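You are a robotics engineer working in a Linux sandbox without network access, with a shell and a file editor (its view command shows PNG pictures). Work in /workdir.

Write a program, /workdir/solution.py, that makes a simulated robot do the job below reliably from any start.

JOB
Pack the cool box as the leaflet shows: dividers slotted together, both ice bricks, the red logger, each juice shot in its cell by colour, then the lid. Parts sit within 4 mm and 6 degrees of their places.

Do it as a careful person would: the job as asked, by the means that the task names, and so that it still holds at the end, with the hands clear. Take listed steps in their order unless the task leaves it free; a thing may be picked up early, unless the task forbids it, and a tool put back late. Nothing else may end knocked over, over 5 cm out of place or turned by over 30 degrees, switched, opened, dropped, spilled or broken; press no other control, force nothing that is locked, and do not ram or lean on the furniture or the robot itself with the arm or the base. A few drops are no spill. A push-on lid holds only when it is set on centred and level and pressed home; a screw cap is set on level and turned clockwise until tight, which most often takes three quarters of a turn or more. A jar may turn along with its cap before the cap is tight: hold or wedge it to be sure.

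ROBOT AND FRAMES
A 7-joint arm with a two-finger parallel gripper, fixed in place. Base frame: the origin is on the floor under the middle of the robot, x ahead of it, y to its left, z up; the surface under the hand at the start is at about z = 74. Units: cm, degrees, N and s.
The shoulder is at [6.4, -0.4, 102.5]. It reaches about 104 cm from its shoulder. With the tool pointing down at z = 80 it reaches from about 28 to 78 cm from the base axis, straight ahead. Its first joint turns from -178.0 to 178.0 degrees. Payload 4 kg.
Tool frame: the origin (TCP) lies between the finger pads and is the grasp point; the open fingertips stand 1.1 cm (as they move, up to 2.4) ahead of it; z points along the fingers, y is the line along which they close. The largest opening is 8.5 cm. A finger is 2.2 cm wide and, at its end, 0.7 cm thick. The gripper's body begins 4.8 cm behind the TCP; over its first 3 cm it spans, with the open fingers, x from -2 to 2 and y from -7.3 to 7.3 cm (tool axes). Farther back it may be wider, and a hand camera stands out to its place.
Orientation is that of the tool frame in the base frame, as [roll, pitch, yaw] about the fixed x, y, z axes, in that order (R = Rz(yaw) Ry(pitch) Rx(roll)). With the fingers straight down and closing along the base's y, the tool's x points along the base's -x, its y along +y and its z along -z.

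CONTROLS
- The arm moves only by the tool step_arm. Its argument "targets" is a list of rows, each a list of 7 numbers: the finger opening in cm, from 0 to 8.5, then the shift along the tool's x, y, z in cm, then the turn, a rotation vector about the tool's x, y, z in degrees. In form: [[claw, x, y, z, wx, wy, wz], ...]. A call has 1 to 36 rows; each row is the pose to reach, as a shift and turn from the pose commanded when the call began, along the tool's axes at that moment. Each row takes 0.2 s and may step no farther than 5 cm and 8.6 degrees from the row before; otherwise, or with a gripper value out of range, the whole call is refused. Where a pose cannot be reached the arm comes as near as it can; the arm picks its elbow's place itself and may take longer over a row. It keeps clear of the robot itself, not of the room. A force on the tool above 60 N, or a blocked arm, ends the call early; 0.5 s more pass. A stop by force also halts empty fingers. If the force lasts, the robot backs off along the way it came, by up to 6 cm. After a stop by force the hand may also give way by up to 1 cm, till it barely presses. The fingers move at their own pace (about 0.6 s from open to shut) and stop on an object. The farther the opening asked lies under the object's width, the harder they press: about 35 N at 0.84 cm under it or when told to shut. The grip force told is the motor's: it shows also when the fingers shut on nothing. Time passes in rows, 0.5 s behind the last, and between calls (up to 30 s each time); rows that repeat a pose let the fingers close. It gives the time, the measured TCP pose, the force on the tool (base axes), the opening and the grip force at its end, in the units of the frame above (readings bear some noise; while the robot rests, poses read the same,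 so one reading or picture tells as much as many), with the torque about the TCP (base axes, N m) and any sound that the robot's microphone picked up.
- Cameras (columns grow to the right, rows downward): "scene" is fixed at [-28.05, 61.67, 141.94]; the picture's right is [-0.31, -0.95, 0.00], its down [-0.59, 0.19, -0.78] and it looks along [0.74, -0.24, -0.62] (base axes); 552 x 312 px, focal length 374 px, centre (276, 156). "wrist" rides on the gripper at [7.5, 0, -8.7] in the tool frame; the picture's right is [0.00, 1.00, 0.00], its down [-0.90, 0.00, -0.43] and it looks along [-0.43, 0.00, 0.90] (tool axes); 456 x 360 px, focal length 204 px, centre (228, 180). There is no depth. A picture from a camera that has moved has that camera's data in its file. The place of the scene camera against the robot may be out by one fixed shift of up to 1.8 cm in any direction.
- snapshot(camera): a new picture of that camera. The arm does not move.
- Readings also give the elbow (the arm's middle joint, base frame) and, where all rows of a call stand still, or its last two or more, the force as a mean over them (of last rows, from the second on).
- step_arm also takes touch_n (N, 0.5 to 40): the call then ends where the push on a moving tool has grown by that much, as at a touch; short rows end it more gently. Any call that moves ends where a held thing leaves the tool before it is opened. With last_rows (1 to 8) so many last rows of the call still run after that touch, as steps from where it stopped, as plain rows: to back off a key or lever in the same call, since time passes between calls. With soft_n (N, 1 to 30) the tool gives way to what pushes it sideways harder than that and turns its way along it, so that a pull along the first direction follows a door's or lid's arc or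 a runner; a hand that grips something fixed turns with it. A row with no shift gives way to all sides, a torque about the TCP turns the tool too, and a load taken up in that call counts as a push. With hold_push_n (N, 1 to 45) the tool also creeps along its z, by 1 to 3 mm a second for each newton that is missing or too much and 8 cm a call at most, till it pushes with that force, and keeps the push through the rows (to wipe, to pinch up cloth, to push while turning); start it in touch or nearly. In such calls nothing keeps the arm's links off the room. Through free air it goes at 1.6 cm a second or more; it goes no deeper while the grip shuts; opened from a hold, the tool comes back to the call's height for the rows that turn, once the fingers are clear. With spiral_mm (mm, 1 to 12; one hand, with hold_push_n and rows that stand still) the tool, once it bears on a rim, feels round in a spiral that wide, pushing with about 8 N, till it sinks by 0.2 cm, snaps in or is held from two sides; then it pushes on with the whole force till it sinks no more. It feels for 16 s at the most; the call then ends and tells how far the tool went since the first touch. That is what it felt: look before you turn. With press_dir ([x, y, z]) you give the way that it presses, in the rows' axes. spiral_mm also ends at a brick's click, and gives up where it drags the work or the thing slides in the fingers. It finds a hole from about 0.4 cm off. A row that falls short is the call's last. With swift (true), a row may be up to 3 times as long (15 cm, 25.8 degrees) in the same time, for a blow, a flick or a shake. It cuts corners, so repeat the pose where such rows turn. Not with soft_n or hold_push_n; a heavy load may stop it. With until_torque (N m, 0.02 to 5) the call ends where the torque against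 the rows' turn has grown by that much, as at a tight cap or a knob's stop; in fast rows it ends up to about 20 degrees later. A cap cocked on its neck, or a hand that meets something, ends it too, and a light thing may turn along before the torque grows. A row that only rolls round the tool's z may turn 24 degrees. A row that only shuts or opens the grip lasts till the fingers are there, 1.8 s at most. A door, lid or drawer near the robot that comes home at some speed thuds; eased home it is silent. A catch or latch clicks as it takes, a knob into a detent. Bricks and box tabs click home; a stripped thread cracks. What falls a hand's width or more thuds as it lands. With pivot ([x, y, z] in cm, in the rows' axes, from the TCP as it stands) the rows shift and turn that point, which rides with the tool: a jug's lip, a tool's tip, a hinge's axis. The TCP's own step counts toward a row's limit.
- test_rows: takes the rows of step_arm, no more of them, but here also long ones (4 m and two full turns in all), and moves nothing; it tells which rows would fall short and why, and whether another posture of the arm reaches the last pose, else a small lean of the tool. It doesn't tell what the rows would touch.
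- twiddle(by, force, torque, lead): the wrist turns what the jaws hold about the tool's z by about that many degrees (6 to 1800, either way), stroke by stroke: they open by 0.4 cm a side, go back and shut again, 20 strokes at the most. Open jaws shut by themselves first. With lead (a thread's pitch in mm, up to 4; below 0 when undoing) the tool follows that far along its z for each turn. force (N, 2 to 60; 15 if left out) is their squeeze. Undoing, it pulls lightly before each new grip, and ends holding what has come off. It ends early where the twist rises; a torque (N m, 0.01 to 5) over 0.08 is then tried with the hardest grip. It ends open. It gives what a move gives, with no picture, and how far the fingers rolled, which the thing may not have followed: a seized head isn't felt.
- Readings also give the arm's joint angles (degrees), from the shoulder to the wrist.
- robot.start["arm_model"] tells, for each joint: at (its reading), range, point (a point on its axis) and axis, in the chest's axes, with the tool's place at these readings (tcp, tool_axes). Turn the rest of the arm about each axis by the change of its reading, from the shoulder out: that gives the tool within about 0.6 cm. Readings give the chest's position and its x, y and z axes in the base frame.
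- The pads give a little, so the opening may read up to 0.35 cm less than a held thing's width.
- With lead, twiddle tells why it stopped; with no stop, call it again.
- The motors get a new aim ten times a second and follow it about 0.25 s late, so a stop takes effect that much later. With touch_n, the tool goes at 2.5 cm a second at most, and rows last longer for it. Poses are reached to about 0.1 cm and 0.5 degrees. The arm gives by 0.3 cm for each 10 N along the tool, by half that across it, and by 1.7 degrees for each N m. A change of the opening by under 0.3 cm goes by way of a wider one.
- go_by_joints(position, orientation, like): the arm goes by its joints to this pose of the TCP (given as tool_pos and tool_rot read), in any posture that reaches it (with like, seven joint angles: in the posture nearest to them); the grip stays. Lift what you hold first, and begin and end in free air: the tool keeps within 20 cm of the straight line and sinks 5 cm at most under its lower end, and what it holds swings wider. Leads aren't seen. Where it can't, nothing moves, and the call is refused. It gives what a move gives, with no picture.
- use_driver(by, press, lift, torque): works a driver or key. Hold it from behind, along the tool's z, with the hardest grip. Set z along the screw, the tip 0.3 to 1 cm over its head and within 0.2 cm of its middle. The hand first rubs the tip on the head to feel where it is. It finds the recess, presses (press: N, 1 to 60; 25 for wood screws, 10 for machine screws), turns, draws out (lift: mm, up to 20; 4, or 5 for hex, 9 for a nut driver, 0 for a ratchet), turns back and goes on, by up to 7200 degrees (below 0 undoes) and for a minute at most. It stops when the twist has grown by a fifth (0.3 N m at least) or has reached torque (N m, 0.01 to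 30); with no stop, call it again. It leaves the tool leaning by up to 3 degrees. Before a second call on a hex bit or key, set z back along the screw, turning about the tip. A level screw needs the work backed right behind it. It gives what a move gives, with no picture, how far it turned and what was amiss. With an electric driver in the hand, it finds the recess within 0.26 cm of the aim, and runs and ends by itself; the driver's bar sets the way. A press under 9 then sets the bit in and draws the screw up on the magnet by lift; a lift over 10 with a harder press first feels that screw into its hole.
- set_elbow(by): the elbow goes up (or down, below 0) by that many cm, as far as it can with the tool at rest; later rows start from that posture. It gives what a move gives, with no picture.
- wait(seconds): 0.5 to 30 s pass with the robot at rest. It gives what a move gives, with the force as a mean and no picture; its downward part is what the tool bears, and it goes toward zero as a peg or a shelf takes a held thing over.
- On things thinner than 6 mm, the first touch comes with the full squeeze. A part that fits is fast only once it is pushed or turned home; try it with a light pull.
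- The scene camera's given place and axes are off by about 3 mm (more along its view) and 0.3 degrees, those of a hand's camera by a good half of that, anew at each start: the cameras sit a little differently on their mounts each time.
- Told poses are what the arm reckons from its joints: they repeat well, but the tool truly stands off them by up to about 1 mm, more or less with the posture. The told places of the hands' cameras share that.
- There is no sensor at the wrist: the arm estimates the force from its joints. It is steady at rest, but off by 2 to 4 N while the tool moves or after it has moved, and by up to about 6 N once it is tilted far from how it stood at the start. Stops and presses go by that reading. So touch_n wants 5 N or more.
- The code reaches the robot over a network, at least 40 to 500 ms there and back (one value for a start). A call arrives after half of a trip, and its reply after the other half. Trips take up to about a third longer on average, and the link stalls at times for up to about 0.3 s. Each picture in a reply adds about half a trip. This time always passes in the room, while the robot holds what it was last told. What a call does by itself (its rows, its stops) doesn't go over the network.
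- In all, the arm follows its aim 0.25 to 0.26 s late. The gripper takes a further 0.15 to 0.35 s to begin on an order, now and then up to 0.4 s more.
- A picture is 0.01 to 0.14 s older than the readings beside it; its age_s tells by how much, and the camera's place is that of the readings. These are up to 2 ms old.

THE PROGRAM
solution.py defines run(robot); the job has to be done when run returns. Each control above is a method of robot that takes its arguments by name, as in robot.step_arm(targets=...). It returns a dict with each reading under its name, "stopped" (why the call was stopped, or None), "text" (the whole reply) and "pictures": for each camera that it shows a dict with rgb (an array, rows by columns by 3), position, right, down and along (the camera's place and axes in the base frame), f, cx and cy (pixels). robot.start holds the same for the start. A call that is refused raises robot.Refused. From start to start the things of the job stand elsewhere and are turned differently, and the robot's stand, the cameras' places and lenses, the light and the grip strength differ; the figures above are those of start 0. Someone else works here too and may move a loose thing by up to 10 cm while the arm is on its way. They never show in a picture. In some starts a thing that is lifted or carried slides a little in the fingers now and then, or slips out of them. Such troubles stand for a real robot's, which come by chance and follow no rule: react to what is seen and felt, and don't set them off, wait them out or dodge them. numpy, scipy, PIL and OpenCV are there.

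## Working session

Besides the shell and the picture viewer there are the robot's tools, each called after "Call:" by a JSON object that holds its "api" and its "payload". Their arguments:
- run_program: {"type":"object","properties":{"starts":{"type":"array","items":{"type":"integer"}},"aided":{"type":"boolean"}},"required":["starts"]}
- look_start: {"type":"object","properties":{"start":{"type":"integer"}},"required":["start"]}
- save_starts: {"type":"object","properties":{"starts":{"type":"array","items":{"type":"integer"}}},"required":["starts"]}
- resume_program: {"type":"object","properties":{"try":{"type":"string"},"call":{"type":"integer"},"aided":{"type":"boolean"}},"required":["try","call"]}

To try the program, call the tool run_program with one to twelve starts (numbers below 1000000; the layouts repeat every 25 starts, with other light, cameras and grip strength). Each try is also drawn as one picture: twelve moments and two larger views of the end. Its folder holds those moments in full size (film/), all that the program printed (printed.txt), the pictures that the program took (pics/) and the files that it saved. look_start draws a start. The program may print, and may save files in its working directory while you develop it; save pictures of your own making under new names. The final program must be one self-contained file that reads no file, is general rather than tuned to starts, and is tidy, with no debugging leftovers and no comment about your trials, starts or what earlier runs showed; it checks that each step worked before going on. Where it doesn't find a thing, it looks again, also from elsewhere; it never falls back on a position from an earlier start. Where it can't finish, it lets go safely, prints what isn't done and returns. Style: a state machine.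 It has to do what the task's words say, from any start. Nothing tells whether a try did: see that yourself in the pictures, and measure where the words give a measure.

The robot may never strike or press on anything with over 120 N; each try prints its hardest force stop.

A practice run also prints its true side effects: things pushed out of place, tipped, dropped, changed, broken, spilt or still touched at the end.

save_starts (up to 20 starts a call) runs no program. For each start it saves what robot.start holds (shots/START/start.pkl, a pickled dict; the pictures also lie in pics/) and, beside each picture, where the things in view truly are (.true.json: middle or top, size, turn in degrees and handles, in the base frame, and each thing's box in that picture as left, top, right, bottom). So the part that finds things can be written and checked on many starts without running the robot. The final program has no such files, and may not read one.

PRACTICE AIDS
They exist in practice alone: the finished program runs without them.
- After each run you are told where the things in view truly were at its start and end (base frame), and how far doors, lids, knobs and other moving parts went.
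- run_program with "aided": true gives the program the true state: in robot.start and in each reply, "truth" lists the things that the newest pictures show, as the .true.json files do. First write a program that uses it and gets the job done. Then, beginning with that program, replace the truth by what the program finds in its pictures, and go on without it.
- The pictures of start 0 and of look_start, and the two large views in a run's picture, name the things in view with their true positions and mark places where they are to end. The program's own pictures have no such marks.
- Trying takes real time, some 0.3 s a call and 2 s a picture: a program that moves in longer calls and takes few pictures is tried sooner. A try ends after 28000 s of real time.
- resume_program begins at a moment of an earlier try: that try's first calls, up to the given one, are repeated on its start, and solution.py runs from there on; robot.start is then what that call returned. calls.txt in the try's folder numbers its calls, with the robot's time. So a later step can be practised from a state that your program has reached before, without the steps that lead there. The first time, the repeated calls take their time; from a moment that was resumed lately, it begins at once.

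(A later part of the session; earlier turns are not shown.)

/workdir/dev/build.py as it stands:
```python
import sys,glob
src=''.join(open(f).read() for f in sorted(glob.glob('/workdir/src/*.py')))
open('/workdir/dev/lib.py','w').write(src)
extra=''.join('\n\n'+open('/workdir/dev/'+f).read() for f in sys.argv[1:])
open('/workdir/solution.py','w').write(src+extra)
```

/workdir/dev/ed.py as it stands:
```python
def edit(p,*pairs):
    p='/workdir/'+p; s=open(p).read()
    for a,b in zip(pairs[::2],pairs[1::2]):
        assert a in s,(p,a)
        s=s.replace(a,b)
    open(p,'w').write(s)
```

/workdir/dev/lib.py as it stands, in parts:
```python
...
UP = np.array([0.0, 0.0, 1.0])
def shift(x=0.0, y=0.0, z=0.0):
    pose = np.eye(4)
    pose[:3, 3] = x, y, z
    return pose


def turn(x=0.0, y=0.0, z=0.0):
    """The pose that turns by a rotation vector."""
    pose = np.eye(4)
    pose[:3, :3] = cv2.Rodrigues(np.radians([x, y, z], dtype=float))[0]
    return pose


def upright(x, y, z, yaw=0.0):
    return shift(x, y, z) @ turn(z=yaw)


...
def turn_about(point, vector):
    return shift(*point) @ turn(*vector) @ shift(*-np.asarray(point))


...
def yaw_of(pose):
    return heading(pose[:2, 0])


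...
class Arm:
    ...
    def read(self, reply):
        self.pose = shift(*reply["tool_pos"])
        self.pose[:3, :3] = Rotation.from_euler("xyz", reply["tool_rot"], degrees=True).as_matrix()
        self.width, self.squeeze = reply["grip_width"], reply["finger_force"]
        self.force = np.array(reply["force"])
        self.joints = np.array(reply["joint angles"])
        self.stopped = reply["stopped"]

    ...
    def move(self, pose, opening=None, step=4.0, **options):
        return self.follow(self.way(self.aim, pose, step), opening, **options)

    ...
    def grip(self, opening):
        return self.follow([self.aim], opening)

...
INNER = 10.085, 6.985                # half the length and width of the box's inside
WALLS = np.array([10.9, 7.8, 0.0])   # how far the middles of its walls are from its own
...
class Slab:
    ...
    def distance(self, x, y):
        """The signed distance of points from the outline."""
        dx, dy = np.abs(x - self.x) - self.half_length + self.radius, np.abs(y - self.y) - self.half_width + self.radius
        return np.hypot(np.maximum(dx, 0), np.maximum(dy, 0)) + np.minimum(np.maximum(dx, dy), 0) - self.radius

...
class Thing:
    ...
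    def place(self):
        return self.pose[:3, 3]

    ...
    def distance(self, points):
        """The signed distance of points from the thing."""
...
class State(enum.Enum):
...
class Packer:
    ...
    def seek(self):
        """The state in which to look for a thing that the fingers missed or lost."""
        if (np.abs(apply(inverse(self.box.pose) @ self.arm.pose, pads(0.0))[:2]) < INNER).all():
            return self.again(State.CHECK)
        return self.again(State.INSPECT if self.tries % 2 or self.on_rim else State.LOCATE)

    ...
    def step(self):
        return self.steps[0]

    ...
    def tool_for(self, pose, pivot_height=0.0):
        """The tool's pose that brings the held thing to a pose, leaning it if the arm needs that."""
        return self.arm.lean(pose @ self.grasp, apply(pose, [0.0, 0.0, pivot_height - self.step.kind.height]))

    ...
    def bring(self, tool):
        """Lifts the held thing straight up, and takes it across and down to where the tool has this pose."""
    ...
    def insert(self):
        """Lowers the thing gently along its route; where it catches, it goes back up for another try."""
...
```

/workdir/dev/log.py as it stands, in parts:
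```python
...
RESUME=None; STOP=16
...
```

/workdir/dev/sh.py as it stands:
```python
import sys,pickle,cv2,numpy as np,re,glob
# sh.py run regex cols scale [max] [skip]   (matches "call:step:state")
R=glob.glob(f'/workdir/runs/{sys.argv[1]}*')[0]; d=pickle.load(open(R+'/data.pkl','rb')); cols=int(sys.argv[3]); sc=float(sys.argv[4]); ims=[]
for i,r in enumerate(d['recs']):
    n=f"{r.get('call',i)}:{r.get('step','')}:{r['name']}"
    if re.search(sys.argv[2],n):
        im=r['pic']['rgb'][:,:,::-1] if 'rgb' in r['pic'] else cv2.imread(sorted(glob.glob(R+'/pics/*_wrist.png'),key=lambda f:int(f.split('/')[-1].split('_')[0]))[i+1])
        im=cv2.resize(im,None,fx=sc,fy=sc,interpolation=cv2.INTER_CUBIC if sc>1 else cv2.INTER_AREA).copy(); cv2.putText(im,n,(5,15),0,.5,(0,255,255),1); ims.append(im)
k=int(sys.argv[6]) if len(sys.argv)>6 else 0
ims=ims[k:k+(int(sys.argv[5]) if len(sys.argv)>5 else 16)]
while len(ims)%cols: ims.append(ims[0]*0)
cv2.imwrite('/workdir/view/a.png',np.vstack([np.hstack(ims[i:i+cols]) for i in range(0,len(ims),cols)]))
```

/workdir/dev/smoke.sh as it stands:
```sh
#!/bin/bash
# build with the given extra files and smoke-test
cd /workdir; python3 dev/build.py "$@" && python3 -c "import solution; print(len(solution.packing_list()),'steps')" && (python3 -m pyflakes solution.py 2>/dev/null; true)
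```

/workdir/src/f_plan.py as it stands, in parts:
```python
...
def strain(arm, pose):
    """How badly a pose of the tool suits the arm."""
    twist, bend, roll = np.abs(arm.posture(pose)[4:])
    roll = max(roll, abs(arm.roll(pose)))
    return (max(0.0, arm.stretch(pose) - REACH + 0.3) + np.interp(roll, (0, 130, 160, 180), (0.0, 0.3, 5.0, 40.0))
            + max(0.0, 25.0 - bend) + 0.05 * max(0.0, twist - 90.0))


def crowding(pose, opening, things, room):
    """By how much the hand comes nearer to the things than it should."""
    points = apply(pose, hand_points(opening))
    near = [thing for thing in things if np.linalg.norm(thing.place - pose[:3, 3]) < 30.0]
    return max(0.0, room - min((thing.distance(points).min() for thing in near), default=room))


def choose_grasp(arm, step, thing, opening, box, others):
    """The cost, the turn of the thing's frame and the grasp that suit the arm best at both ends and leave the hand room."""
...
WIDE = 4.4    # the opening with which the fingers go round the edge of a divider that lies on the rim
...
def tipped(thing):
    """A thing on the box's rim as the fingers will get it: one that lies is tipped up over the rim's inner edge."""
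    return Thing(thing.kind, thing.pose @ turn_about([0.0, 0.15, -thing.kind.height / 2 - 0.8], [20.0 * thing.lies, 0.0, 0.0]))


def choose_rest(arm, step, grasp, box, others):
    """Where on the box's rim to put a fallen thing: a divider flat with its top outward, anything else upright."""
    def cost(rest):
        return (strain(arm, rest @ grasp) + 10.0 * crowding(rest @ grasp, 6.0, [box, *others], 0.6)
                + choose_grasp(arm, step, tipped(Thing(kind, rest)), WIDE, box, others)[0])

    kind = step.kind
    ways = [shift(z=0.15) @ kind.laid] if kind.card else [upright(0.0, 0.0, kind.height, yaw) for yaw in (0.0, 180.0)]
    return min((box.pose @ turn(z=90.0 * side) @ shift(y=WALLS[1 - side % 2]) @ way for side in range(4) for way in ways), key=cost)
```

Call:
{"api": "run_program", "payload": {"starts": [230,231,232], "aided": true}}

```text
start 230: the program ran to its end; ended at 310 s after 151 calls; force stops 0; side effects: none; picture: runs/038_start230/film.png
truly, at the start (base frame, cm): white cool box middle [48.8, 43.1, 79.7], turned -129.0 degrees; white foam lid middle [39.5, 69.7, 76.1], turned 50.0 degrees; long card divider middle [24.8, 58.8, 77.9], turned -45.0 degrees; short card divider middle [18.2, 60.2, 77.9], turned -45.0 degrees; short card divider middle [26.3, 52.2, 77.9], turned -45.0 degrees; short card divider middle [15.7, 57.7, 77.9], turned -45.0 degrees; red temperature logger middle [34.1, 46.7, 78.1], turned -102.0 degrees; blue ice brick middle [70.7, 28.0, 78.8], turned -45.0 degrees; blue ice brick middle [75.0, 32.2, 78.8], turned -45.0 degrees; orange juice shot middle [63.5, 24.7, 78.6], turned -45.0 degrees; green juice shot middle [54.4, 23.6, 78.6], turned -8.0 degrees; green juice shot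 middle [67.5, 20.8, 78.6], turned 29.0 degrees; orange juice shot middle [75.3, 6.2, 78.2], turned -61.0 degrees; purple juice shot middle [58.4, 19.7, 78.6], turned 103.0 degrees; orange juice shot middle [54.9, 12.7, 78.2], turned 98.0 degrees; orange juice shot middle [59.5, 28.7, 78.6], turned 177.0 degrees
truly, at the end (base frame, cm): white cool box middle [48.8, 43.1, 79.7], turned -129.0 degrees; white foam lid middle [39.5, 69.7, 76.1], turned 50.0 degrees; long card divider middle [24.8, 58.8, 77.9], turned -45.0 degrees; short card divider middle [18.2, 60.2, 77.9], turned -45.0 degrees; short card divider middle [26.3, 52.2, 77.9], turned -45.0 degrees; short card divider middle [15.7, 57.7, 77.9], turned -45.0 degrees; red temperature logger middle [40.1, 44.8, 86.2], turned -53.0 degrees; blue ice brick middle [70.7, 28.0, 78.8], turned -45.0 degrees; blue ice brick middle [75.0, 32.2, 78.8], turned -45.0 degrees; orange juice shot middle [63.5, 24.7, 78.6], turned -45.0 degrees; green juice shot middle [54.4, 23.6, 78.6], turned -8.0 degrees; green juice shot middle [67.5, 20.8, 78.6], turned 29.0 degrees; orange juice shot middle [75.3, 6.2, 78.2], turned -61.0 degrees; purple juice shot middle [58.4, 19.7, 78.6], turned 103.0 degrees; orange juice shot middle [54.9, 12.7, 78.2], turned 98.0 degrees; orange juice shot middle [59.5, 28.7, 78.6], turned 177.0 degrees
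Not done: logger, purple juice shot, orange juice shot, orange juice shot, purple juice shot, orange juice shot, green juice shot, green juice shot, orange juice shot, lid
notes (now 6.4 off, tilt 90) 6:CHECK>SURVEY@40 6:LOCATE>INSPECT@56 6:INSPECT>CHOOSE@68 6:CHOOSE>SURVEY@68 6:CHOOSE>SURVEY@81 6:LOCATE>INSPECT@97 6:INSPECT>CHOOSE@109 6:CHOOSE>SURVEY@109 6:CHOOSE>SURVEY@122 6:LOCATE>INSPECT@138 6:INSPECT>CHOOSE@150 | t 310.2 calls 151 fmax 4

start 231: the program ran to its end; ended at 413 s after 221 calls; force stops 0; side effects: shot orange on the floor; picture: runs/038_start231/film.png
truly, at the start (base frame, cm): white cool box middle [50.4, 42.2, 79.7], turned 42.0 degrees; white foam lid middle [37.2, 69.9, 76.1], turned 79.0 degrees; long card divider middle [20.7, 54.3, 77.9], turned -52.0 degrees; short card divider middle [14.4, 56.6, 77.9], turned -52.0 degrees; short card divider middle [21.4, 47.6, 77.9], turned -52.0 degrees; short card divider middle [11.5, 54.4, 77.9], turned -52.0 degrees; red temperature logger middle [28.0, 34.3, 78.1], turned -15.0 degrees; blue ice brick middle [67.2, 24.5, 78.8], turned -45.0 degrees; blue ice brick middle [71.4, 28.7, 78.8], turned -45.0 degrees; orange juice shot middle [60.0, 21.2, 78.6], turned -45.0 degrees; green juice shot middle [52.0, 20.2, 78.6], turned -120.0 degrees; green juice shot middle [63.9, 17.3, 78.6], turned 29.0 degrees; orange juice shot middle [75.0, 1.7, 78.2], turned -147.0 degrees; purple juice shot middle [48.2, 12.7, 78.2], turned -163.0 degrees; orange juice shot middle [55.3, 5.2, 78.2], turned 87.0 degrees; orange juice shot middle [56.0, 25.2, 78.6], turned 177.0 degrees
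truly, at the end (base frame, cm): white cool box middle [50.4, 42.3, 79.7], turned 42.0 degrees; white foam lid middle [37.2, 69.9, 76.1], turned 79.0 degrees; long card divider middle [20.7, 54.3, 77.9], turned -52.0 degrees; short card divider middle [14.4, 56.6, 77.9], turned -52.0 degrees; short card divider middle [21.4, 47.6, 77.9], turned -52.0 degrees; short card divider middle [11.5, 54.4, 77.9], turned -52.0 degrees; red temperature logger middle [43.7, 36.2, 79.7], turned -49.0 degrees; blue ice brick middle [67.2, 24.5, 78.8], turned -45.0 degrees; blue ice brick middle [71.4, 28.7, 78.8], turned -45.0 degrees; orange juice shot middle [56.6, 33.7, 75.9], turned -48.0 degrees; green juice shot middle [52.0, 20.2, 78.6], turned -120.0 degrees; green juice shot middle [63.9, 17.3, 78.6], turned 29.0 degrees; orange juice shot middle [47.9, 36.8, 79.8], turned -105.0 degrees; purple juice shot middle [44.9, 40.5, 79.8], turned -135.0 degrees; orange juice shot middle [85.6, 4.2, 1.9], turned -47.0 degrees; orange juice shot middle [48.1, 43.5, 79.8], turned -97.0 degrees
The cool box is packed and shut.
notes 6:moved4 (now 7.1 off, tilt 85) 6:AIM>INSPECT@36 6:INSPECT>TAKE_UP@45 6:SET_UP>INSPECT@55 6:INSPECT>AIM@63 7:moved5 (now 27.5 off, tilt 0) 7:AIM>INSPECT@101 7:INSPECT>CHOOSE@113 8:moved6 (now 5.6 off, tilt 0) X182:heard'] X183:heard'] (now 20.4 off, tilt 0) 11:LOCATE>INSPECT@185 11:INSPECT>CHOOSE@197 | t 413.2 calls 221 fmax 4

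start 232: the program ran to its end; ended at 419 s after 162 calls; force stops 0; side effects: cool logger on the floor; picture: runs/038_start232/film.png
truly, at the start (base frame, cm): white cool box middle [50.4, 42.0, 79.7], turned 51.0 degrees; white foam lid middle [34.1, 65.0, 76.1], turned 147.0 degrees; long card divider middle [21.1, 56.3, 77.9], turned -40.0 degrees; short card divider middle [14.4, 57.2, 77.9], turned -40.0 degrees; short card divider middle [23.2, 49.9, 77.9], turned -40.0 degrees; short card divider middle [12.1, 54.5, 77.9], turned -40.0 degrees; red temperature logger middle [34.4, 34.4, 78.1], turned -174.0 degrees; blue ice brick middle [66.1, 24.2, 78.8], turned -46.0 degrees; blue ice brick middle [70.4, 28.3, 78.8], turned -46.0 degrees; orange juice shot middle [58.9, 21.0, 78.6], turned -46.0 degrees; green juice shot middle [49.8, 20.0, 78.6], turned -9.0 degrees; green juice shot middle [64.4, 14.0, 78.6], turned -52.0 degrees; orange juice shot middle [77.8, 3.3, 78.2], turned -37.0 degrees; purple juice shot middle [53.7, 16.0, 78.6], turned 102.0 degrees; orange juice shot middle [57.6, 12.0, 78.6], turned 139.0 degrees; orange juice shot middle [55.0, 25.0, 78.6], turned 176.0 degrees
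truly, at the end (base frame, cm): white cool box middle [50.4, 42.0, 79.7], turned 51.0 degrees; white foam lid middle [34.1, 65.0, 76.1], turned 147.0 degrees; long card divider middle [21.1, 56.3, 77.9], turned -40.0 degrees; short card divider middle [14.4, 57.2, 77.9], turned -40.0 degrees; short card divider middle [23.2, 49.9, 77.9], turned -40.0 degrees; short card divider middle [12.1, 54.5, 77.9], turned -40.0 degrees; red temperature logger middle [16.7, 25.0, 0.8], turned 71.0 degrees; blue ice brick middle [66.1, 24.2, 78.8], turned -46.0 degrees; blue ice brick middle [70.4, 28.3, 78.8], turned -46.0 degrees; orange juice shot middle [58.9, 21.0, 78.6], turned -46.0 degrees; green juice shot middle [49.8, 20.0, 78.6], turned -9.0 degrees; green juice shot middle [64.4, 14.0, 78.6], turned -52.0 degrees; orange juice shot middle [77.8, 3.3, 78.2], turned -37.0 degrees; purple juice shot middle [53.7, 16.0, 78.6], turned 102.0 degrees; orange juice shot middle [57.6, 12.0, 78.6], turned 139.0 degrees; orange juice shot middle [55.0, 25.0, 78.6], turned 176.0 degrees
Not done: logger, purple juice shot, orange juice shot, orange juice shot, purple juice shot, orange juice shot, green juice shot, green juice shot, orange juice shot, lid
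notes X27:heard'] (now 20.0 off, tilt 90) 6:LOCATE>INSPECT@30 6:INSPECT>CHOOSE@42 6:CHOOSE>SURVEY@42 6:CHOOSE>SURVEY@57 6:CHOOSE>SURVEY@69 6:CHOOSE>SURVEY@83 6:CHOOSE>SURVEY@95 6:CHOOSE>SURVEY@109 6:CHOOSE>SURVEY@121 6:CHOOSE>SURVEY@135 6:CHOOSE>SURVEY@147 | t 418.6 calls 162 fmax 5
```

```bash
cd /workdir && for r in runs/0{1,2}*; do [ -f $r/log.txt ] || continue; if grep -q "def inject" $r/solution.py && grep -q "drop_in_carry\|inj" <(tail -40 $r/solution.py | grep -v "state=inject\|def inject(p,state,k,S): return state"); then tag=INJ; else tag=nat; fi; grep -B3 "left the tool\|held thing left" $r/log.txt | grep "^CARRY\|left" | tr '\n' ' ' | cut -c1-330 | sed "s|^|$r $tag |"; grep -q "held thing left" $r/log.txt && { echo; grep -o "(now [^)]*)" $r/log.txt | tr '\n' ' '; echo; }; done 2>/dev/null | grep -A1 " nat " | grep -v "^--" | sed 's/stopped in //g; s/the held thing left the tool; the command[a-z ]*//g' | head -60
```

```text
runs/017_start14 nat CARRY 8 orange juice shot call 204 t 408.4     call 205 row 10: [-3.1  2.2 -0.3] 0.0      extra 205 {'row 10': ''} CARRY 8 orange juice shot call 228 t 453.4     ca

runs/019_start0 nat CARRY 9 orange juice shot call 227 t 445.6     call 228 row 8: [1.1 0.  2.2] 0.0  

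runs/019_start1 nat CARRY 0 long divider call 26 t 68.3     call 27 row 10: [ 0.6 -0.5  0.5] 0.0  

runs/023_start17 nat CARRY 11 orange juice shot call 275 t 617.1     call 276 row 12: [-0.8  3.   0.6] 0.0  

runs/023_start9 nat CARRY 0 long divider call 26 t 69.9     call 27 row 9: [ 1.4 -0.1  0.1] 0.0  

runs/024_start102 nat CARRY 0 long divider call 25 t 56.6     call 26 row 9: [-0.6 -0.4  0.3] 0.0  CARRY 8 orange juice shot call 213 t 424.7     call 214 row 8: [ 1.6 -1.5  0.3] 0.0  

runs/024_start106 nat CARRY 2 short divider call 71 t 147.8     call 72 row 18: [ 3.1 -1.7 -1.1] 0.0  CARRY 11 orange juice shot call 285 t 524.3     call 286 row 8: [0.5 0.  1.8] 0.0  

runs/024_start123 nat CARRY 1 short divider call 49 t 114.3     call 50 row 16: [ 1.2 -0.7  0.1] 0.0  
```

```bash
cd /workdir && for r in 017_start14 019_start0 019_start1 023_start17 023_start9 024_start102 024_start106 024_start123; do echo "== $r"; grep -A14 "held thing left" runs/$r/log.txt | grep -v "fit " | grep "left the\|held thing\|^LOCATE\|^AIM\|search\|heard" | cut -c1-150 | head -7; tail -1 runs/$r/log.txt | cut -c1-260; done; grep -n "def carry" -A16 runs/024_start123/solution.py | head -40
```

```text
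== 017_start14
    call 205 stopped in row 10: the held thing left the tool; the commanded pose is now the measured on [-3.1  2.2 -0.3] 0.0 
    extra 205 {'stopped in row 10': 'the held thing left the tool; the commanded pose is now the measured one'}
      search cool box 0.75[58.4  50.26]
      search orange ju 0.86[63.59 24.6 ] 0.84[60.34 28.35] 0.84[76.84  9.85] 0.84[55.59 13.6 ]
      search purple ju 0.85[59.34 19.1 ]
      search green jui 0.87[68.34 20.6 ] 0.84[45.84 27.35]
      search lid 0.83[37.84 67.6 ]
notes 8:CARRY>RETRY@205 8:CARRY>RETRY@229 15:catch | t 817.9 calls 425 real 622
== 019_start0
    call 228 stopped in row 8: the held thing left the tool; the commanded pose is now the measured one [1.1 0.  2.2] 0.0 
      search cool box 0.82[47.31 41.36]
      search orange ju 0.87[59.43 28.58] 0.86[62.18 15.58] 0.85[66.18 11.58]
      search purple ju 0.84[66.68  3.58]
      search green jui 0.86[67.43 20.58] 0.86[54.43 23.58]
      search lid 0.82[40.18 75.08]
LOCATE 9 orange juice shot call 240 t 468.2
notes 1:slid[-0.1 0. -0.2]4 5:slid[-0.1 -0.1 -0.5]-0 9:CARRY>RETRY@228 final n14 pos(0.25, 0, 13) ang(0.09, 1, 2) | t 784.9 calls 396 real 759
== 019_start1
    call 27 stopped in row 10: the held thing left the tool; the commanded pose is now the measured on [ 0.6 -0.5  0.5] 0.0 
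      search cool box 0.85[38.87 47.7 ]
      search long divi 0.51[17.79 66.96]
      search short div 0.58[11.29 67.71] 0.47[20.04 60.46] 0.46[ 9.04 64.71]
      search ice brick 0.70[67.54 39.21] 0.68[63.54 34.96]
      search logger 0.87[16.29 58.71]
      search purple ju 0.87[64.29 23.96] 0.75[46.79 20.71]
notes 0:CARRY>RETRY@27 0:catch3.6 0:catch5.2 0:catch4.9 0:slid[ 0.2 0. -0.2]7 0:catch4.4 0:slid[0.1 0. 0.1]11 0:catch3.8 0:slid[ 0.1 -0. -0.1]16 0:catch4.3 0:slid[ 0.1 -0.1 -0.2]19 0:catch4.6 0:slid[-0.  0.  0.1]20 0:catch4.5 0:slid[-0.  0.1 -0.1]21 0:catch4.5
== 023_start17
    call 276 stopped in row 12: the held thing left the tool; the command [-0.8  3.   0.6] 0.0 
    extra 276 {'heard': 'thud'}
LOCATE 11 orange juice shot call 276 t 620.3
      search orange ju 0.86[58.94  8.86] 0.51[62.3 22.3]
AIM 11 orange juice shot call 278 t 622.4
      search cool box 0.42[58.26 46.07]
notes 4:slid0.5/-0 6:slid0.7/1 X276:heard'] 11:CARRY>LOCATE@276 (now 0.8 off, tilt 0) final n14 pos(0.26, 0, 10) ang(0.11, 1, 2) | t 869.0 calls 392 fmax 21
== 023_start9
    call 27 stopped in row 9: the held thing left the tool; the commande [ 1.4 -0.1  0.1] 0.0 
LOCATE 0 long divider call 27 t 72.7
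      search long divi 0.67[23.86 58.35]
AIM 0 long divider call 29 t 76.2
notes 0:CARRY>LOCATE@27 (now 0.4 off, tilt 6) 1:slid0.3/3 final n14 pos(0.14, 0, 3) ang(0.04, 1, 1) 15:catch0.6 15:slid0.3/0 | t 923.1 calls 395 fmax 22
== 024_start102
    call 26 stopped in row 9: the held thing left the tool; the commande [-0.6 -0.4  0.3] 0.0 
LOCATE 0 long divider call 26 t 58.9
      search long divi 0.73[24.94 65.88]
AIM 0 long divider call 28 t 62.0
      search cool box 0.46[51.43 51.36]
    call 214 stopped in row 8: the held thing left the tool; the commande [ 1.6 -1.5  0.3] 0.0 
LOCATE 8 orange juice shot call 214 t 426.9
notes 0:CARRY>LOCATE@26 (now 0.4 off, tilt 0) 8:CARRY>LOCATE@214 (now 0.3 off, tilt 0) 10:moved2 final n14 pos(0.29, 0, 9) ang(0.06, 1, 1) 15:catch0.7 15:catch0.7 15:catch1.2 15:slid0.4/0 15:catch0.7 15:catch0.7 15:catch0.7 15:slid0.1/-3 | t 881.2 calls 439 fm
== 024_start106
    call 72 stopped in row 18: the held thing left the tool; the command [ 3.1 -1.7 -1.1] 0.0 
LOCATE 2 short divider call 72 t 151.9
      search short div 0.64[22.59 52.79] 0.34[18.75 50.39]
      search short div 0.78[21.47 47.51] 0.58[22.59 52.79]
      search short div 0.76[21.47 47.51] 0.58[22.75 52.63]
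AIM 2 short divider call 80 t 160.2
    call 286 stopped in row 8: the held thing left the tool; the commande [0.5 0.  1.8] 0.0 
notes 2:CARRY>LOCATE@72 2:moved12 (now 11.0 off, tilt 6) 2:slid0.4/4 11:CARRY>LOCATE@286 (now 0.3 off, tilt 0) final n14 pos(0.26, 0, 8) ang(0.1, 1, 1) | t 738.0 calls 402 fmax 22
== 024_start123
    call 50 stopped in row 16: the held thing left the tool; the command [ 1.2 -0.7  0.1] 0.0 
    extra 50 {'heard': 'thud'}
LOCATE 1 short divider call 50 t 118.1
      search short div 0.74[ 4.64 55.52] 0.34[10.88 57.92] 0.29[11.52 52.96]
      search short div 0.71[14.72 49.44] 0.64[ 4.64 55.52] 0.33[11.68 57.92]
AIM 1 short divider call 55 t 123.5
LOCATE 1 short divider call 63 t 137.8
notes X50:heard'] 1:CARRY>LOCATE@50 1:moved4 (now 3.5 off, tilt 0) 1:PICK>LOCATE@63 1:moved7 2:moved10 3:LOCATE>SURVEY@116 3:CHOOSE>SURVEY@127 X137:out of reach 3:CHOOSE>SURVEY@150 3:CHOOSE>SURVEY@166 3:CHOOSE>SURVEY@184 X194:out of reach 3:CHOOSE>SURVEY@204 X
1140:    def carry(self):
1141-        """Takes the thing to the beginning of its route."""
1142-        arrived = self.bring(self.on_route(self.route[0]))
1143-        if not self.holds():
1144-            return self.seek()
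1145-        return State.ALIGN if arrived else self.again(State.CARRY)
1146-
1147-    def align(self):
1148-        """Measures the thing in the fingers and the box under it in one picture."""
1149-        view, before = self.snap(), self.box
1150-        self.measure_grasp(view)
1151-        if not self.sees_box(view):
1152-            self.arm.move(shift(z=15.0) @ self.arm.aim)
1153-            return self.again(State.CARRY) if self.sees_box(self.snap()) else State.PUT_BACK
1154-        return self.again(State.CARRY) if gap(before.pose, self.box.pose)[0] > 1.5 else State.INSERT
1155-
1156-    def insert(self):
```

```bash
cd /workdir && cat > dev/inj8.py <<'EOF'
import random
PLAN=[7,10]
def topple(p):
    arm=p.arm; T=[p.box,*p.things]; pts=np.array([t.place[:2] for t in T]); hull=cv2.convexHull(pts.astype(np.float32))
    c=[np.array([x,y]) for x in np.arange(0,80,1.5) for y in np.arange(-50,80,1.5) if cv2.pointPolygonTest(hull,(float(x),float(y)),True)>-1 and 40<math.hypot(x,y)<70]
    spot=max(c,key=lambda q:min(t.distance([*q,74.5]) for t in T))
    a=random.uniform(0,360); d=np.array([math.cos(math.radians(a)),math.sin(math.radians(a)),0])
    rest=upright(*(spot-4*d[:2]),74+8.5+1.2,yaw_of(p.held))
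    p.bring(p.tool_for(shift(z=3)@rest))
    pose=turn_about(rest[:3,3]-8.5*UP,np.cross(UP,d)*33)@rest
    arm.move(p.tool_for(pose)); arm.grip(8.5); arm.move(shift(z=10)@arm.aim); p.thing=Thing(p.step.kind,rest)
def inject(p,state,k,S):
    S.setdefault('done',set())
    while state is State.CHOOSE and p.steps and any(S['all'].index(s) not in PLAN for s in p.steps): p.steps=[s for s in p.steps if S['all'].index(s) in PLAN]
    if p.steps: k=S['all'].index(p.step)
    if state is State.CARRY and k not in S['done'] and not RESUME and len(S['done'])<1:
        S['done'].add(k); topple(p); S['lost']=[p.thing.place]; return p.seek()
    return state
EOF
dev/smoke.sh log.py inj8.py
```

```text
16 steps
```

Call:
{"api": "run_program", "payload": {"starts": [233,234,235], "aided": true}}

```text
start 233: the program ran to its end; ended at 138 s after 76 calls; force stops 0; side effects: none; picture: runs/039_start233/film.png
truly, at the start (base frame, cm): white cool box middle [57.3, 42.9, 79.7], turned 28.0 degrees; white foam lid middle [40.4, 61.6, 76.1], turned 54.0 degrees; long card divider middle [22.9, 51.0, 77.9], turned -48.0 degrees; short card divider middle [16.4, 52.9, 77.9], turned -48.0 degrees; short card divider middle [24.0, 44.4, 77.9], turned -48.0 degrees; short card divider middle [13.7, 50.5, 77.9], turned -48.0 degrees; red temperature logger middle [32.9, 35.2, 78.1], turned 93.0 degrees; blue ice brick middle [70.7, 20.9, 78.8], turned -45.0 degrees; blue ice brick middle [75.0, 25.2, 78.8], turned -45.0 degrees; orange juice shot middle [63.5, 17.7, 78.6], turned -45.0 degrees; green juice shot middle [54.4, 16.5, 78.6], turned -8.0 degrees; green juice shot middle [66.6, 8.9, 78.6], turned 2.0 degrees; orange juice shot middle [77.9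, -5.1, 78.2], turned -6.0 degrees; purple juice shot middle [58.4, 12.6, 78.6], turned 103.0 degrees; orange juice shot middle [57.7, 2.8, 78.2], turned -52.0 degrees; orange juice shot middle [60.2, 23.1, 78.6], turned -108.0 degrees
truly, at the end (base frame, cm): white cool box middle [57.3, 42.9, 79.7], turned 28.0 degrees; white foam lid middle [40.4, 61.6, 76.1], turned 54.0 degrees; long card divider middle [22.9, 51.0, 77.9], turned -48.0 degrees; short card divider middle [16.4, 52.9, 77.9], turned -48.0 degrees; short card divider middle [24.0, 44.4, 77.9], turned -48.0 degrees; short card divider middle [13.7, 50.5, 77.9], turned -48.0 degrees; red temperature logger middle [32.9, 35.2, 78.1], turned 93.0 degrees; blue ice brick middle [70.7, 20.9, 78.8], turned -45.0 degrees; blue ice brick middle [75.0, 25.2, 78.8], turned -45.0 degrees; orange juice shot middle [63.5, 17.7, 78.6], turned -45.0 degrees; green juice shot middle [54.4, 16.5, 78.6], turned -8.0 degrees; green juice shot middle [66.6, 8.9, 78.6], turned 2.0 degrees; orange juice shot middle [77.9, -5.1, 78.2], turned -6.0 degrees; purple juice shot middle [37.3, 21.0, 75.9], turned 58.0 degrees; orange juice shot middle [57.7, 2.8, 78.2], turned -52.0 degrees; orange juice shot middle [60.2, 23.1, 78.6], turned -108.0 degrees
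Traceback (most recent call last):
  File "solution.py", line 1557, in run
    notes.append(f'final n{len(worst)} pos{max(worst)} ang{max(worst,key=lambda w:w[1])}')
                                           ~~~^^^^^^^
ValueError: max() iterable argument is empty

notes 7:moved2 (now 5.1 off, tilt 90) 7:PICK>INSPECT@41 7:INSPECT>CHOOSE@53 | t 138.1 calls 76 fmax 4

start 234: the program ran to its end; ended at 167 s after 76 calls; force stops 0; side effects: none; picture: runs/039_start234/film.png
truly, at the start (base frame, cm): white cool box middle [54.9, 46.6, 79.7], turned 49.0 degrees; white foam lid middle [39.4, 69.1, 76.1], turned -51.0 degrees; long card divider middle [23.3, 58.0, 77.9], turned -44.0 degrees; short card divider middle [16.7, 59.3, 77.9], turned -44.0 degrees; short card divider middle [24.9, 51.4, 77.9], turned -44.0 degrees; short card divider middle [14.2, 56.7, 77.9], turned -44.0 degrees; red temperature logger middle [34.2, 41.8, 78.1], turned 95.0 degrees; blue ice brick middle [70.7, 28.0, 78.8], turned -45.0 degrees; blue ice brick middle [75.0, 32.2, 78.8], turned -45.0 degrees; orange juice shot middle [66.1, 25.7, 78.6], turned 63.0 degrees; green juice shot middle [50.8, 17.5, 78.2], turned 8.0 degrees; green juice shot middle [68.2, 18.2, 78.6], turned -37.0 degrees; orange juice shot middle [65.3, 10.4, 78.6], turned 114.0 degrees; purple juice shot middle [58.4, 19.7, 78.6], turned 103.0 degrees; orange juice shot middle [60.0, 6.5, 78.2], turned 16.0 degrees; orange juice shot middle [59.5, 28.7, 78.6], turned 177.0 degrees
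truly, at the end (base frame, cm): white cool box middle [54.9, 46.6, 79.7], turned 49.0 degrees; white foam lid middle [39.4, 69.1, 76.1], turned -51.0 degrees; long card divider middle [23.3, 58.0, 77.9], turned -44.0 degrees; short card divider middle [16.7, 59.3, 77.9], turned -44.0 degrees; short card divider middle [24.9, 51.4, 77.9], turned -44.0 degrees; short card divider middle [14.2, 56.7, 77.9], turned -44.0 degrees; red temperature logger middle [34.2, 41.8, 78.1], turned 95.0 degrees; blue ice brick middle [70.7, 28.0, 78.8], turned -45.0 degrees; blue ice brick middle [75.0, 32.2, 78.8], turned -45.0 degrees; orange juice shot middle [66.1, 25.7, 78.6], turned 63.0 degrees; green juice shot middle [50.8, 17.5, 78.2], turned 8.0 degrees; green juice shot middle [68.2, 18.2, 78.6], turned -37.0 degrees; orange juice shot middle [65.3, 10.4, 78.6], turned 114.0 degrees; purple juice shot middle [40.9, 28.3, 75.9], turned 133.0 degrees; orange juice shot middle [60.0, 6.5, 78.2], turned 16.0 degrees; orange juice shot middle [59.5, 28.7, 78.6], turned 177.0 degrees
Traceback (most recent call last):
  File "solution.py", line 1557, in run
    notes.append(f'final n{len(worst)} pos{max(worst)} ang{max(worst,key=lambda w:w[1])}')
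                                           ~~~^^^^^^^
ValueError: max() iterable argument is empty

notes 7:moved2 (now 5.5 off, tilt 90) 7:PICK>INSPECT@41 7:INSPECT>CHOOSE@53 | t 166.5 calls 76 fmax 3

start 235: the program ran to its end; ended at 474 s after 274 calls; force stops 0; side effects: none; picture: runs/039_start235/film.png
truly, at the start (base frame, cm): white cool box middle [57.7, 50.0, 79.7], turned 35.0 degrees; white foam lid middle [45.7, 75.1, 76.1], turned 117.0 degrees; long card divider middle [28.3, 60.1, 77.9], turned -48.0 degrees; short card divider middle [21.8, 62.0, 77.9], turned -48.0 degrees; short card divider middle [29.4, 53.5, 77.9], turned -48.0 degrees; short card divider middle [19.1, 59.6, 77.9], turned -48.0 degrees; red temperature logger middle [40.5, 39.2, 78.1], turned -55.0 degrees; blue ice brick middle [74.2, 31.5, 78.8], turned -45.0 degrees; blue ice brick middle [78.5, 35.8, 78.8], turned -45.0 degrees; orange juice shot middle [67.0, 28.3, 78.6], turned -45.0 degrees; green juice shot middle [48.1, 34.5, 78.2], turned -59.0 degrees; green juice shot middle [71.0, 24.3, 78.6], turned 29.0 degrees; orange juice shot middle [71.2, 14.9, 78.6], turned -160.0 degrees; purple juice shot middle [54.6, 19.8, 78.2], turned -121.0 degrees; orange juice shot middle [61.2, 13.5, 78.2], turned -164.0 degrees; orange juice shot middle [63.1, 32.2, 78.6], turned 177.0 degrees
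truly, at the end (base frame, cm): white cool box middle [57.7, 49.9, 79.7], turned 35.0 degrees; white foam lid middle [45.7, 75.1, 76.1], turned 117.0 degrees; long card divider middle [28.3, 60.1, 77.9], turned -48.0 degrees; short card divider middle [21.8, 62.0, 77.9], turned -48.0 degrees; short card divider middle [29.4, 53.5, 77.9], turned -48.0 degrees; short card divider middle [19.1, 59.6, 77.9], turned -48.0 degrees; red temperature logger middle [41.1, 38.9, 78.1], turned -56.0 degrees; blue ice brick middle [74.2, 31.5, 78.8], turned -45.0 degrees; blue ice brick middle [78.5, 35.8, 78.8], turned -45.0 degrees; orange juice shot middle [67.0, 28.3, 78.6], turned -45.0 degrees; green juice shot middle [48.1, 34.5, 78.2], turned -59.0 degrees; green juice shot middle [71.0, 24.3, 78.6], turned 29.0 degrees; orange juice shot middle [71.2, 14.9, 78.6], turned -160.0 degrees; purple juice shot middle [52.4, 49.0, 79.8], turned -101.0 degrees; orange juice shot middle [61.2, 13.5, 78.2], turned -164.0 degrees; orange juice shot middle [63.1, 32.2, 78.6], turned 177.0 degrees
Not done: purple juice shot
notes 7:moved2 (now 29.8 off, tilt 0) 7:AIM>INSPECT@38 7:INSPECT>CHOOSE@50 final n1 pos(0.39, 0, 7) ang(0.39, 0, 7) 10:CHOOSE>SURVEY@73 10:moved4 10:AIM>INSPECT@93 10:INSPECT>TAKE_UP@105 10:TAKE_UP>INSPECT@111 10:INSPECT>TAKE_UP@123 10:TAKE_UP>INSPECT@129 10:INSPECT>TAKE_UP@141 10:TAKE_UP>INSPECT@147 10:INSPECT>TAKE_UP@159 10:TAKE_UP>INSPECT@165 10:INSPECT>TAKE_UP@177 10:TAKE_UP>INSPECT@183 10:INSPECT>TAKE_UP@195 10:TAKE_UP>INSPECT@201 10:INSPECT>TAKE_UP@213 10:SET_UP>INSPECT@224 10:INSPECT>CHOOSE@233 10:CHOOSE>SURVEY@233 10:CHOOSE>SURVEY@247 10:CHOOSE>SURVEY@259 | t 473.6 calls 274 fmax 5
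```

```bash
cd /workdir && python3 - <<'EOF'
import sys; sys.path.insert(0,'dev')
from ed import edit
edit('dev/log.py',"                notes.append(f'final n","                if worst: notes.append(f'final n")
EOF
sed -n '/^INSPECT 10/,$p' runs/039_start235/log.txt | grep -v "search\|fit " | cut -c1-170 | head -60; python3 dev/sh.py 039_start235 '^(9[5-9]|10[0-5]|22[5-9]|23[0-3]):' 3 1 9
```

```text
INSPECT 10 purple juice shot call 93 t 170.5
    inspect -> TAKE_UP [34.8  43.91 75.54] 0.4 angle 89 err[-13.6    4.12 -12.33] yaw0.0 tilt89.3/0
TAKE_UP 10 purple juice shot call 105 t 184.3
    call 110 stopped in row 24: the force on the tool changed by as much  [ 0.8 -0.2  1.5] 4.92 
    take 3.8 4.92 0.4 [0.8 0.  1.4] tool tilt 1
INSPECT 10 purple juice shot call 111 t 198.9
    inspect -> TAKE_UP [34.78 43.87 75.58] 0.42 angle 89 err[-13.65   4.09 -12.31] yaw0.0 tilt89.4/0
TAKE_UP 10 purple juice shot call 123 t 212.2
    call 128 stopped in row 24: the force on the tool changed by as much  [ 1.3 -0.2  1.3] 4.92 
    take 3.8 4.92 0.1 [ 1.3 -0.4  1.5] tool tilt 1
INSPECT 10 purple juice shot call 129 t 227.0
    inspect -> TAKE_UP [34.78 43.86 75.62] 0.47 angle 90 err[-13.64   4.16 -12.3 ] yaw0.0 tilt89.9/0
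TAKE_UP 10 purple juice shot call 141 t 240.2
    call 146 stopped in row 24: the force on the tool changed by as much  [ 0.4 -0.2  0.9] 4.92 
    take 3.8 4.92 0.0 [ 0.6 -0.3  0.1] tool tilt 0
INSPECT 10 purple juice shot call 147 t 254.9
    inspect -> TAKE_UP [34.8  43.91 75.52] 0.44 angle 89 err[-13.63   4.13 -12.3 ] yaw0.0 tilt89.3/0
TAKE_UP 10 purple juice shot call 159 t 267.9
    call 164 stopped in row 24: the force on the tool changed by as much  [ 2.6 -0.1  0.3] 4.92 
    take 3.8 4.92 0.1 [ 2.5 -0.5 -0.1] tool tilt 1
INSPECT 10 purple juice shot call 165 t 282.7
    inspect -> TAKE_UP [34.8  43.9  75.53] 0.41 angle 89 err[-13.62   4.1  -12.31] yaw0.0 tilt89.2/0
TAKE_UP 10 purple juice shot call 177 t 295.7
    call 182 stopped in row 25: the force on the tool changed by as much  [ 1.7 -0.8 -0.1] 4.92 
    take 3.8 4.92 0.1 [ 1.8 -0.6 -0.2] tool tilt 1
INSPECT 10 purple juice shot call 183 t 310.6
    inspect -> TAKE_UP [34.77 43.86 75.64] 0.45 angle 91 err[-13.62   4.34 -12.26] yaw0.0 tilt89.2/0
TAKE_UP 10 purple juice shot call 195 t 323.6
    call 200 stopped in row 24: the force on the tool changed by as much  [1.8 0.1 0.8] 4.92 
    take 3.8 4.92 0.0 [ 1.7  0.7 -1. ] tool tilt 1
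INSPECT 10 purple juice shot call 201 t 338.1
    inspect -> TAKE_UP [34.78 43.9  75.55] 0.42 angle 89 err[-13.64   4.02 -12.34] yaw0.0 tilt88.9/0
TAKE_UP 10 purple juice shot call 213 t 351.1
    take 3.8 3.72 44.6 [ 1.9 -1.4  0.2] tool tilt 1
SET_UP 10 purple juice shot call 219 t 367.8
    call 221 stopped in row 12: the force on the tool changed by as much  [2.4 0.6 1.4] 3.72 
    joints [ 16.7  80.  -63.6  23.6 -19.8  87.1  94.9] tool tilt 82
INSPECT 10 purple juice shot call 224 t 382.5
    inspect -> CHOOSE [53.21 56.4  89.65] 0.0 angle 0 err[4.94 5.57 9.85] yaw0.0 tilt0.0/0
CHOOSE 10 purple juice shot call 233 t 396.3
SURVEY 10 purple juice shot call 233 t 396.3
CHOOSE 10 purple juice shot call 247 t 424.1
SURVEY 10 purple juice shot call 247 t 424.1
CHOOSE 10 purple juice shot call 259 t 445.9
SURVEY 10 purple juice shot call 259 t 445.9
CHOOSE 10 purple juice shot call 273 t 471.6
FINISH 10 purple juice shot call 273 t 471.6
notes 7:moved2 (now 29.8 off, tilt 0) 7:AIM>INSPECT@38 7:INSPECT>CHOOSE@50 final n1 pos(0.39, 0, 7) ang(0.39, 0, 7) 10:CHOOSE>SURVEY@73 10:moved4 10:AIM>INSPECT@93 10:INS
```

View /workdir/view/a.png

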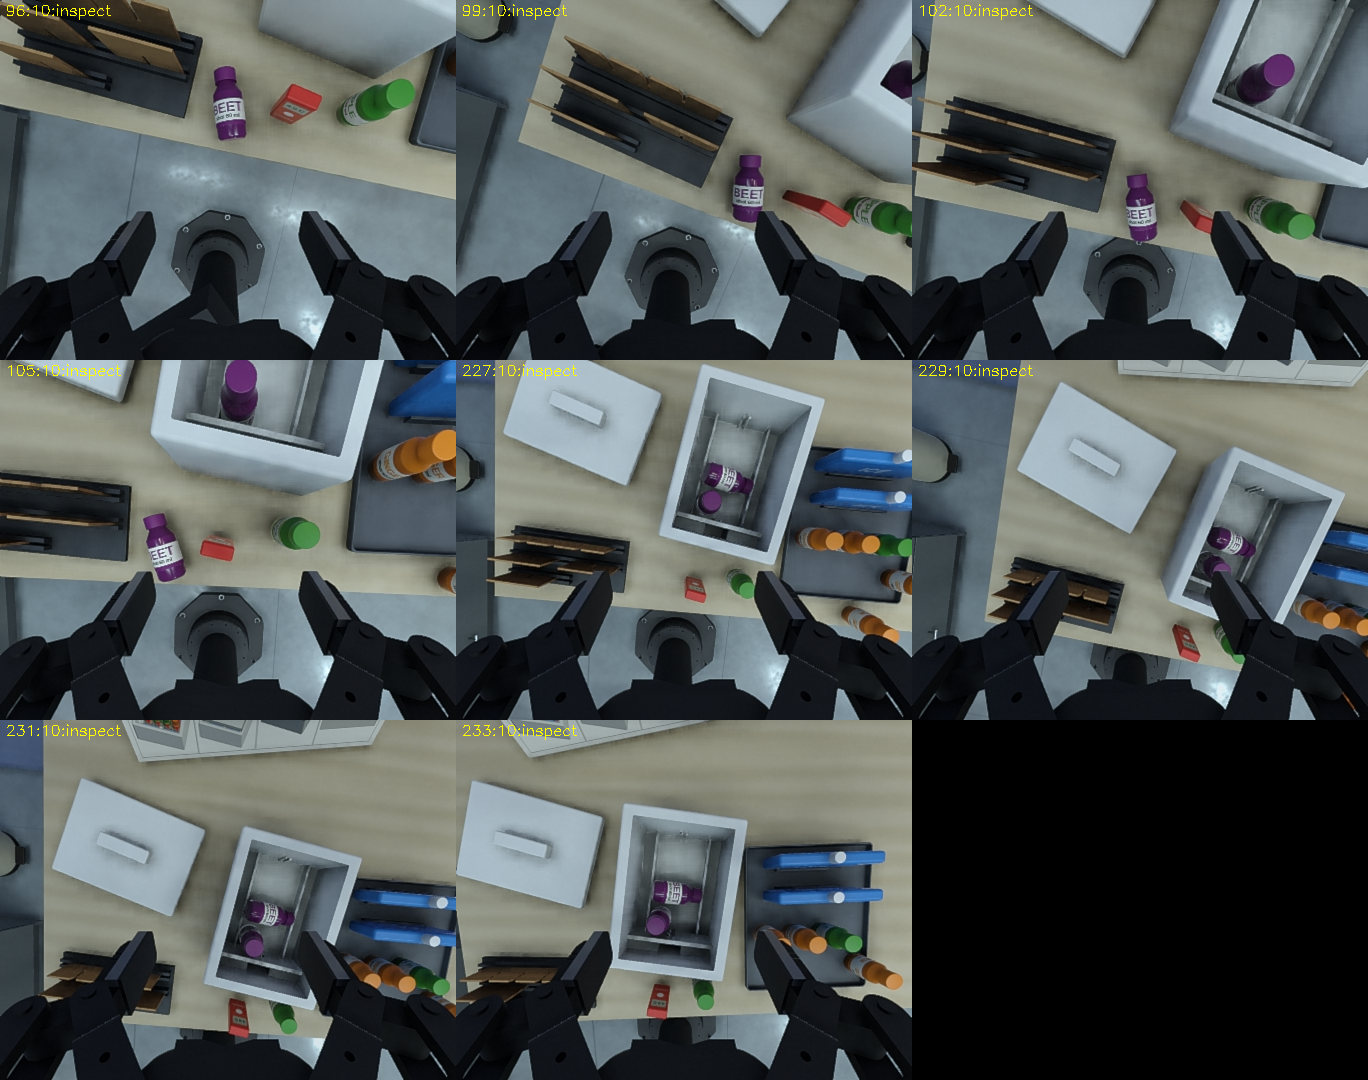

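```bash
cd /workdir && python3 - <<'EOF'
import sys; sys.path.insert(0,'dev')
from ed import edit
s=open('src/f_plan.py').read()
a=s.index('def choose_rest(')
s=s[:a]+'''def choose_rest(arm, step, grasp, box, others):
    """Where on the box's rim to put a fallen thing: a divider flat with its top outward, anything else upright."""
    def cost(rest):
        return (3.0 * strain(arm, rest @ grasp) + 10.0 * crowding(rest @ grasp, 6.0, [box, *others], 0.6)
                + choose_grasp(arm, step, tipped(Thing(kind, rest)), WIDE, box, others)[0])

    kind = step.kind
    if kind.round:
        rests = [upright(x * (INNER[0] + 0.35), y * (INNER[1] + 0.35), kind.height, yaw)
                 for x in (-1, 1) for y in (-1, 1) for yaw in range(0, 360, 45)]
    else:
        ways = [shift(z=0.15) @ kind.laid] if kind.card else [upright(0.0, 0.0, kind.height, yaw) for yaw in (0.0, 180.0)]
        rests = [turn(z=90.0 * side) @ shift(y=WALLS[1 - side % 2]) @ way for side in range(4) for way in ways]
    return min((box.pose @ rest for rest in rests), key=cost)
'''
open('src/f_plan.py','w').write(s)
EOF
cat > dev/inj9.py <<'EOF'
RESUME=('039_start235',219)
EOF
dev/smoke.sh log.py inj9.py
```

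```text
16 steps
```

Call:
{"api": "resume_program", "payload": {"try": "039_start235", "call": 219, "aided": true}}

```text
start 235: the program ran to its end; ended at 436 s after 33 calls; force stops 0; side effects: none; picture: runs/040_start235/film.png
truly, at the start (base frame, cm): white cool box middle [57.7, 50.0, 79.7], turned 35.0 degrees; white foam lid middle [45.7, 75.1, 76.1], turned 117.0 degrees; long card divider middle [28.3, 60.1, 77.9], turned -48.0 degrees; short card divider middle [21.8, 62.0, 77.9], turned -48.0 degrees; short card divider middle [29.4, 53.5, 77.9], turned -48.0 degrees; short card divider middle [19.1, 59.6, 77.9], turned -48.0 degrees; red temperature logger middle [40.5, 39.2, 78.1], turned -55.0 degrees; blue ice brick middle [74.2, 31.5, 78.8], turned -45.0 degrees; blue ice brick middle [78.5, 35.8, 78.8], turned -45.0 degrees; orange juice shot middle [67.0, 28.3, 78.6], turned -45.0 degrees; green juice shot middle [48.1, 34.5, 78.2], turned -59.0 degrees; green juice shot middle [71.0, 24.3, 78.6], turned 29.0 degrees; orange juice shot middle [71.2, 14.9, 78.6], turned -160.0 degrees; purple juice shot middle [54.6, 19.8, 78.2], turned -121.0 degrees; orange juice shot middle [61.2, 13.5, 78.2], turned -164.0 degrees; orange juice shot middle [63.1, 32.2, 78.6], turned 177.0 degrees
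truly, at the end (base frame, cm): white cool box middle [57.8, 50.0, 79.7], turned 35.0 degrees; white foam lid middle [45.7, 75.1, 76.1], turned 117.0 degrees; long card divider middle [28.3, 60.1, 77.9], turned -48.0 degrees; short card divider middle [21.8, 62.0, 77.9], turned -48.0 degrees; short card divider middle [29.4, 53.5, 77.9], turned -48.0 degrees; short card divider middle [19.1, 59.6, 77.9], turned -48.0 degrees; red temperature logger middle [41.1, 38.9, 78.1], turned -56.0 degrees; blue ice brick middle [74.2, 31.5, 78.8], turned -45.0 degrees; blue ice brick middle [78.5, 35.8, 78.8], turned -45.0 degrees; orange juice shot middle [67.0, 28.3, 78.6], turned -45.0 degrees; green juice shot middle [48.1, 34.5, 78.2], turned -59.0 degrees; green juice shot middle [71.0, 24.3, 78.6], turned 29.0 degrees; orange juice shot middle [71.2, 14.9, 78.6], turned -160.0 degrees; purple juice shot middle [52.4, 49.1, 79.8], turned -101.0 degrees; orange juice shot middle [61.2, 13.5, 78.2], turned -164.0 degrees; orange juice shot middle [63.1, 32.2, 78.6], turned 177.0 degrees
The cool box is packed and shut.
notes 10:SET_UP>INSPECT@224 10:INSPECT>AIM@232 | t 435.8 calls 252 fmax 3
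```

```bash
cd /workdir && dev/smoke.sh log.py
```

```text
16 steps
```

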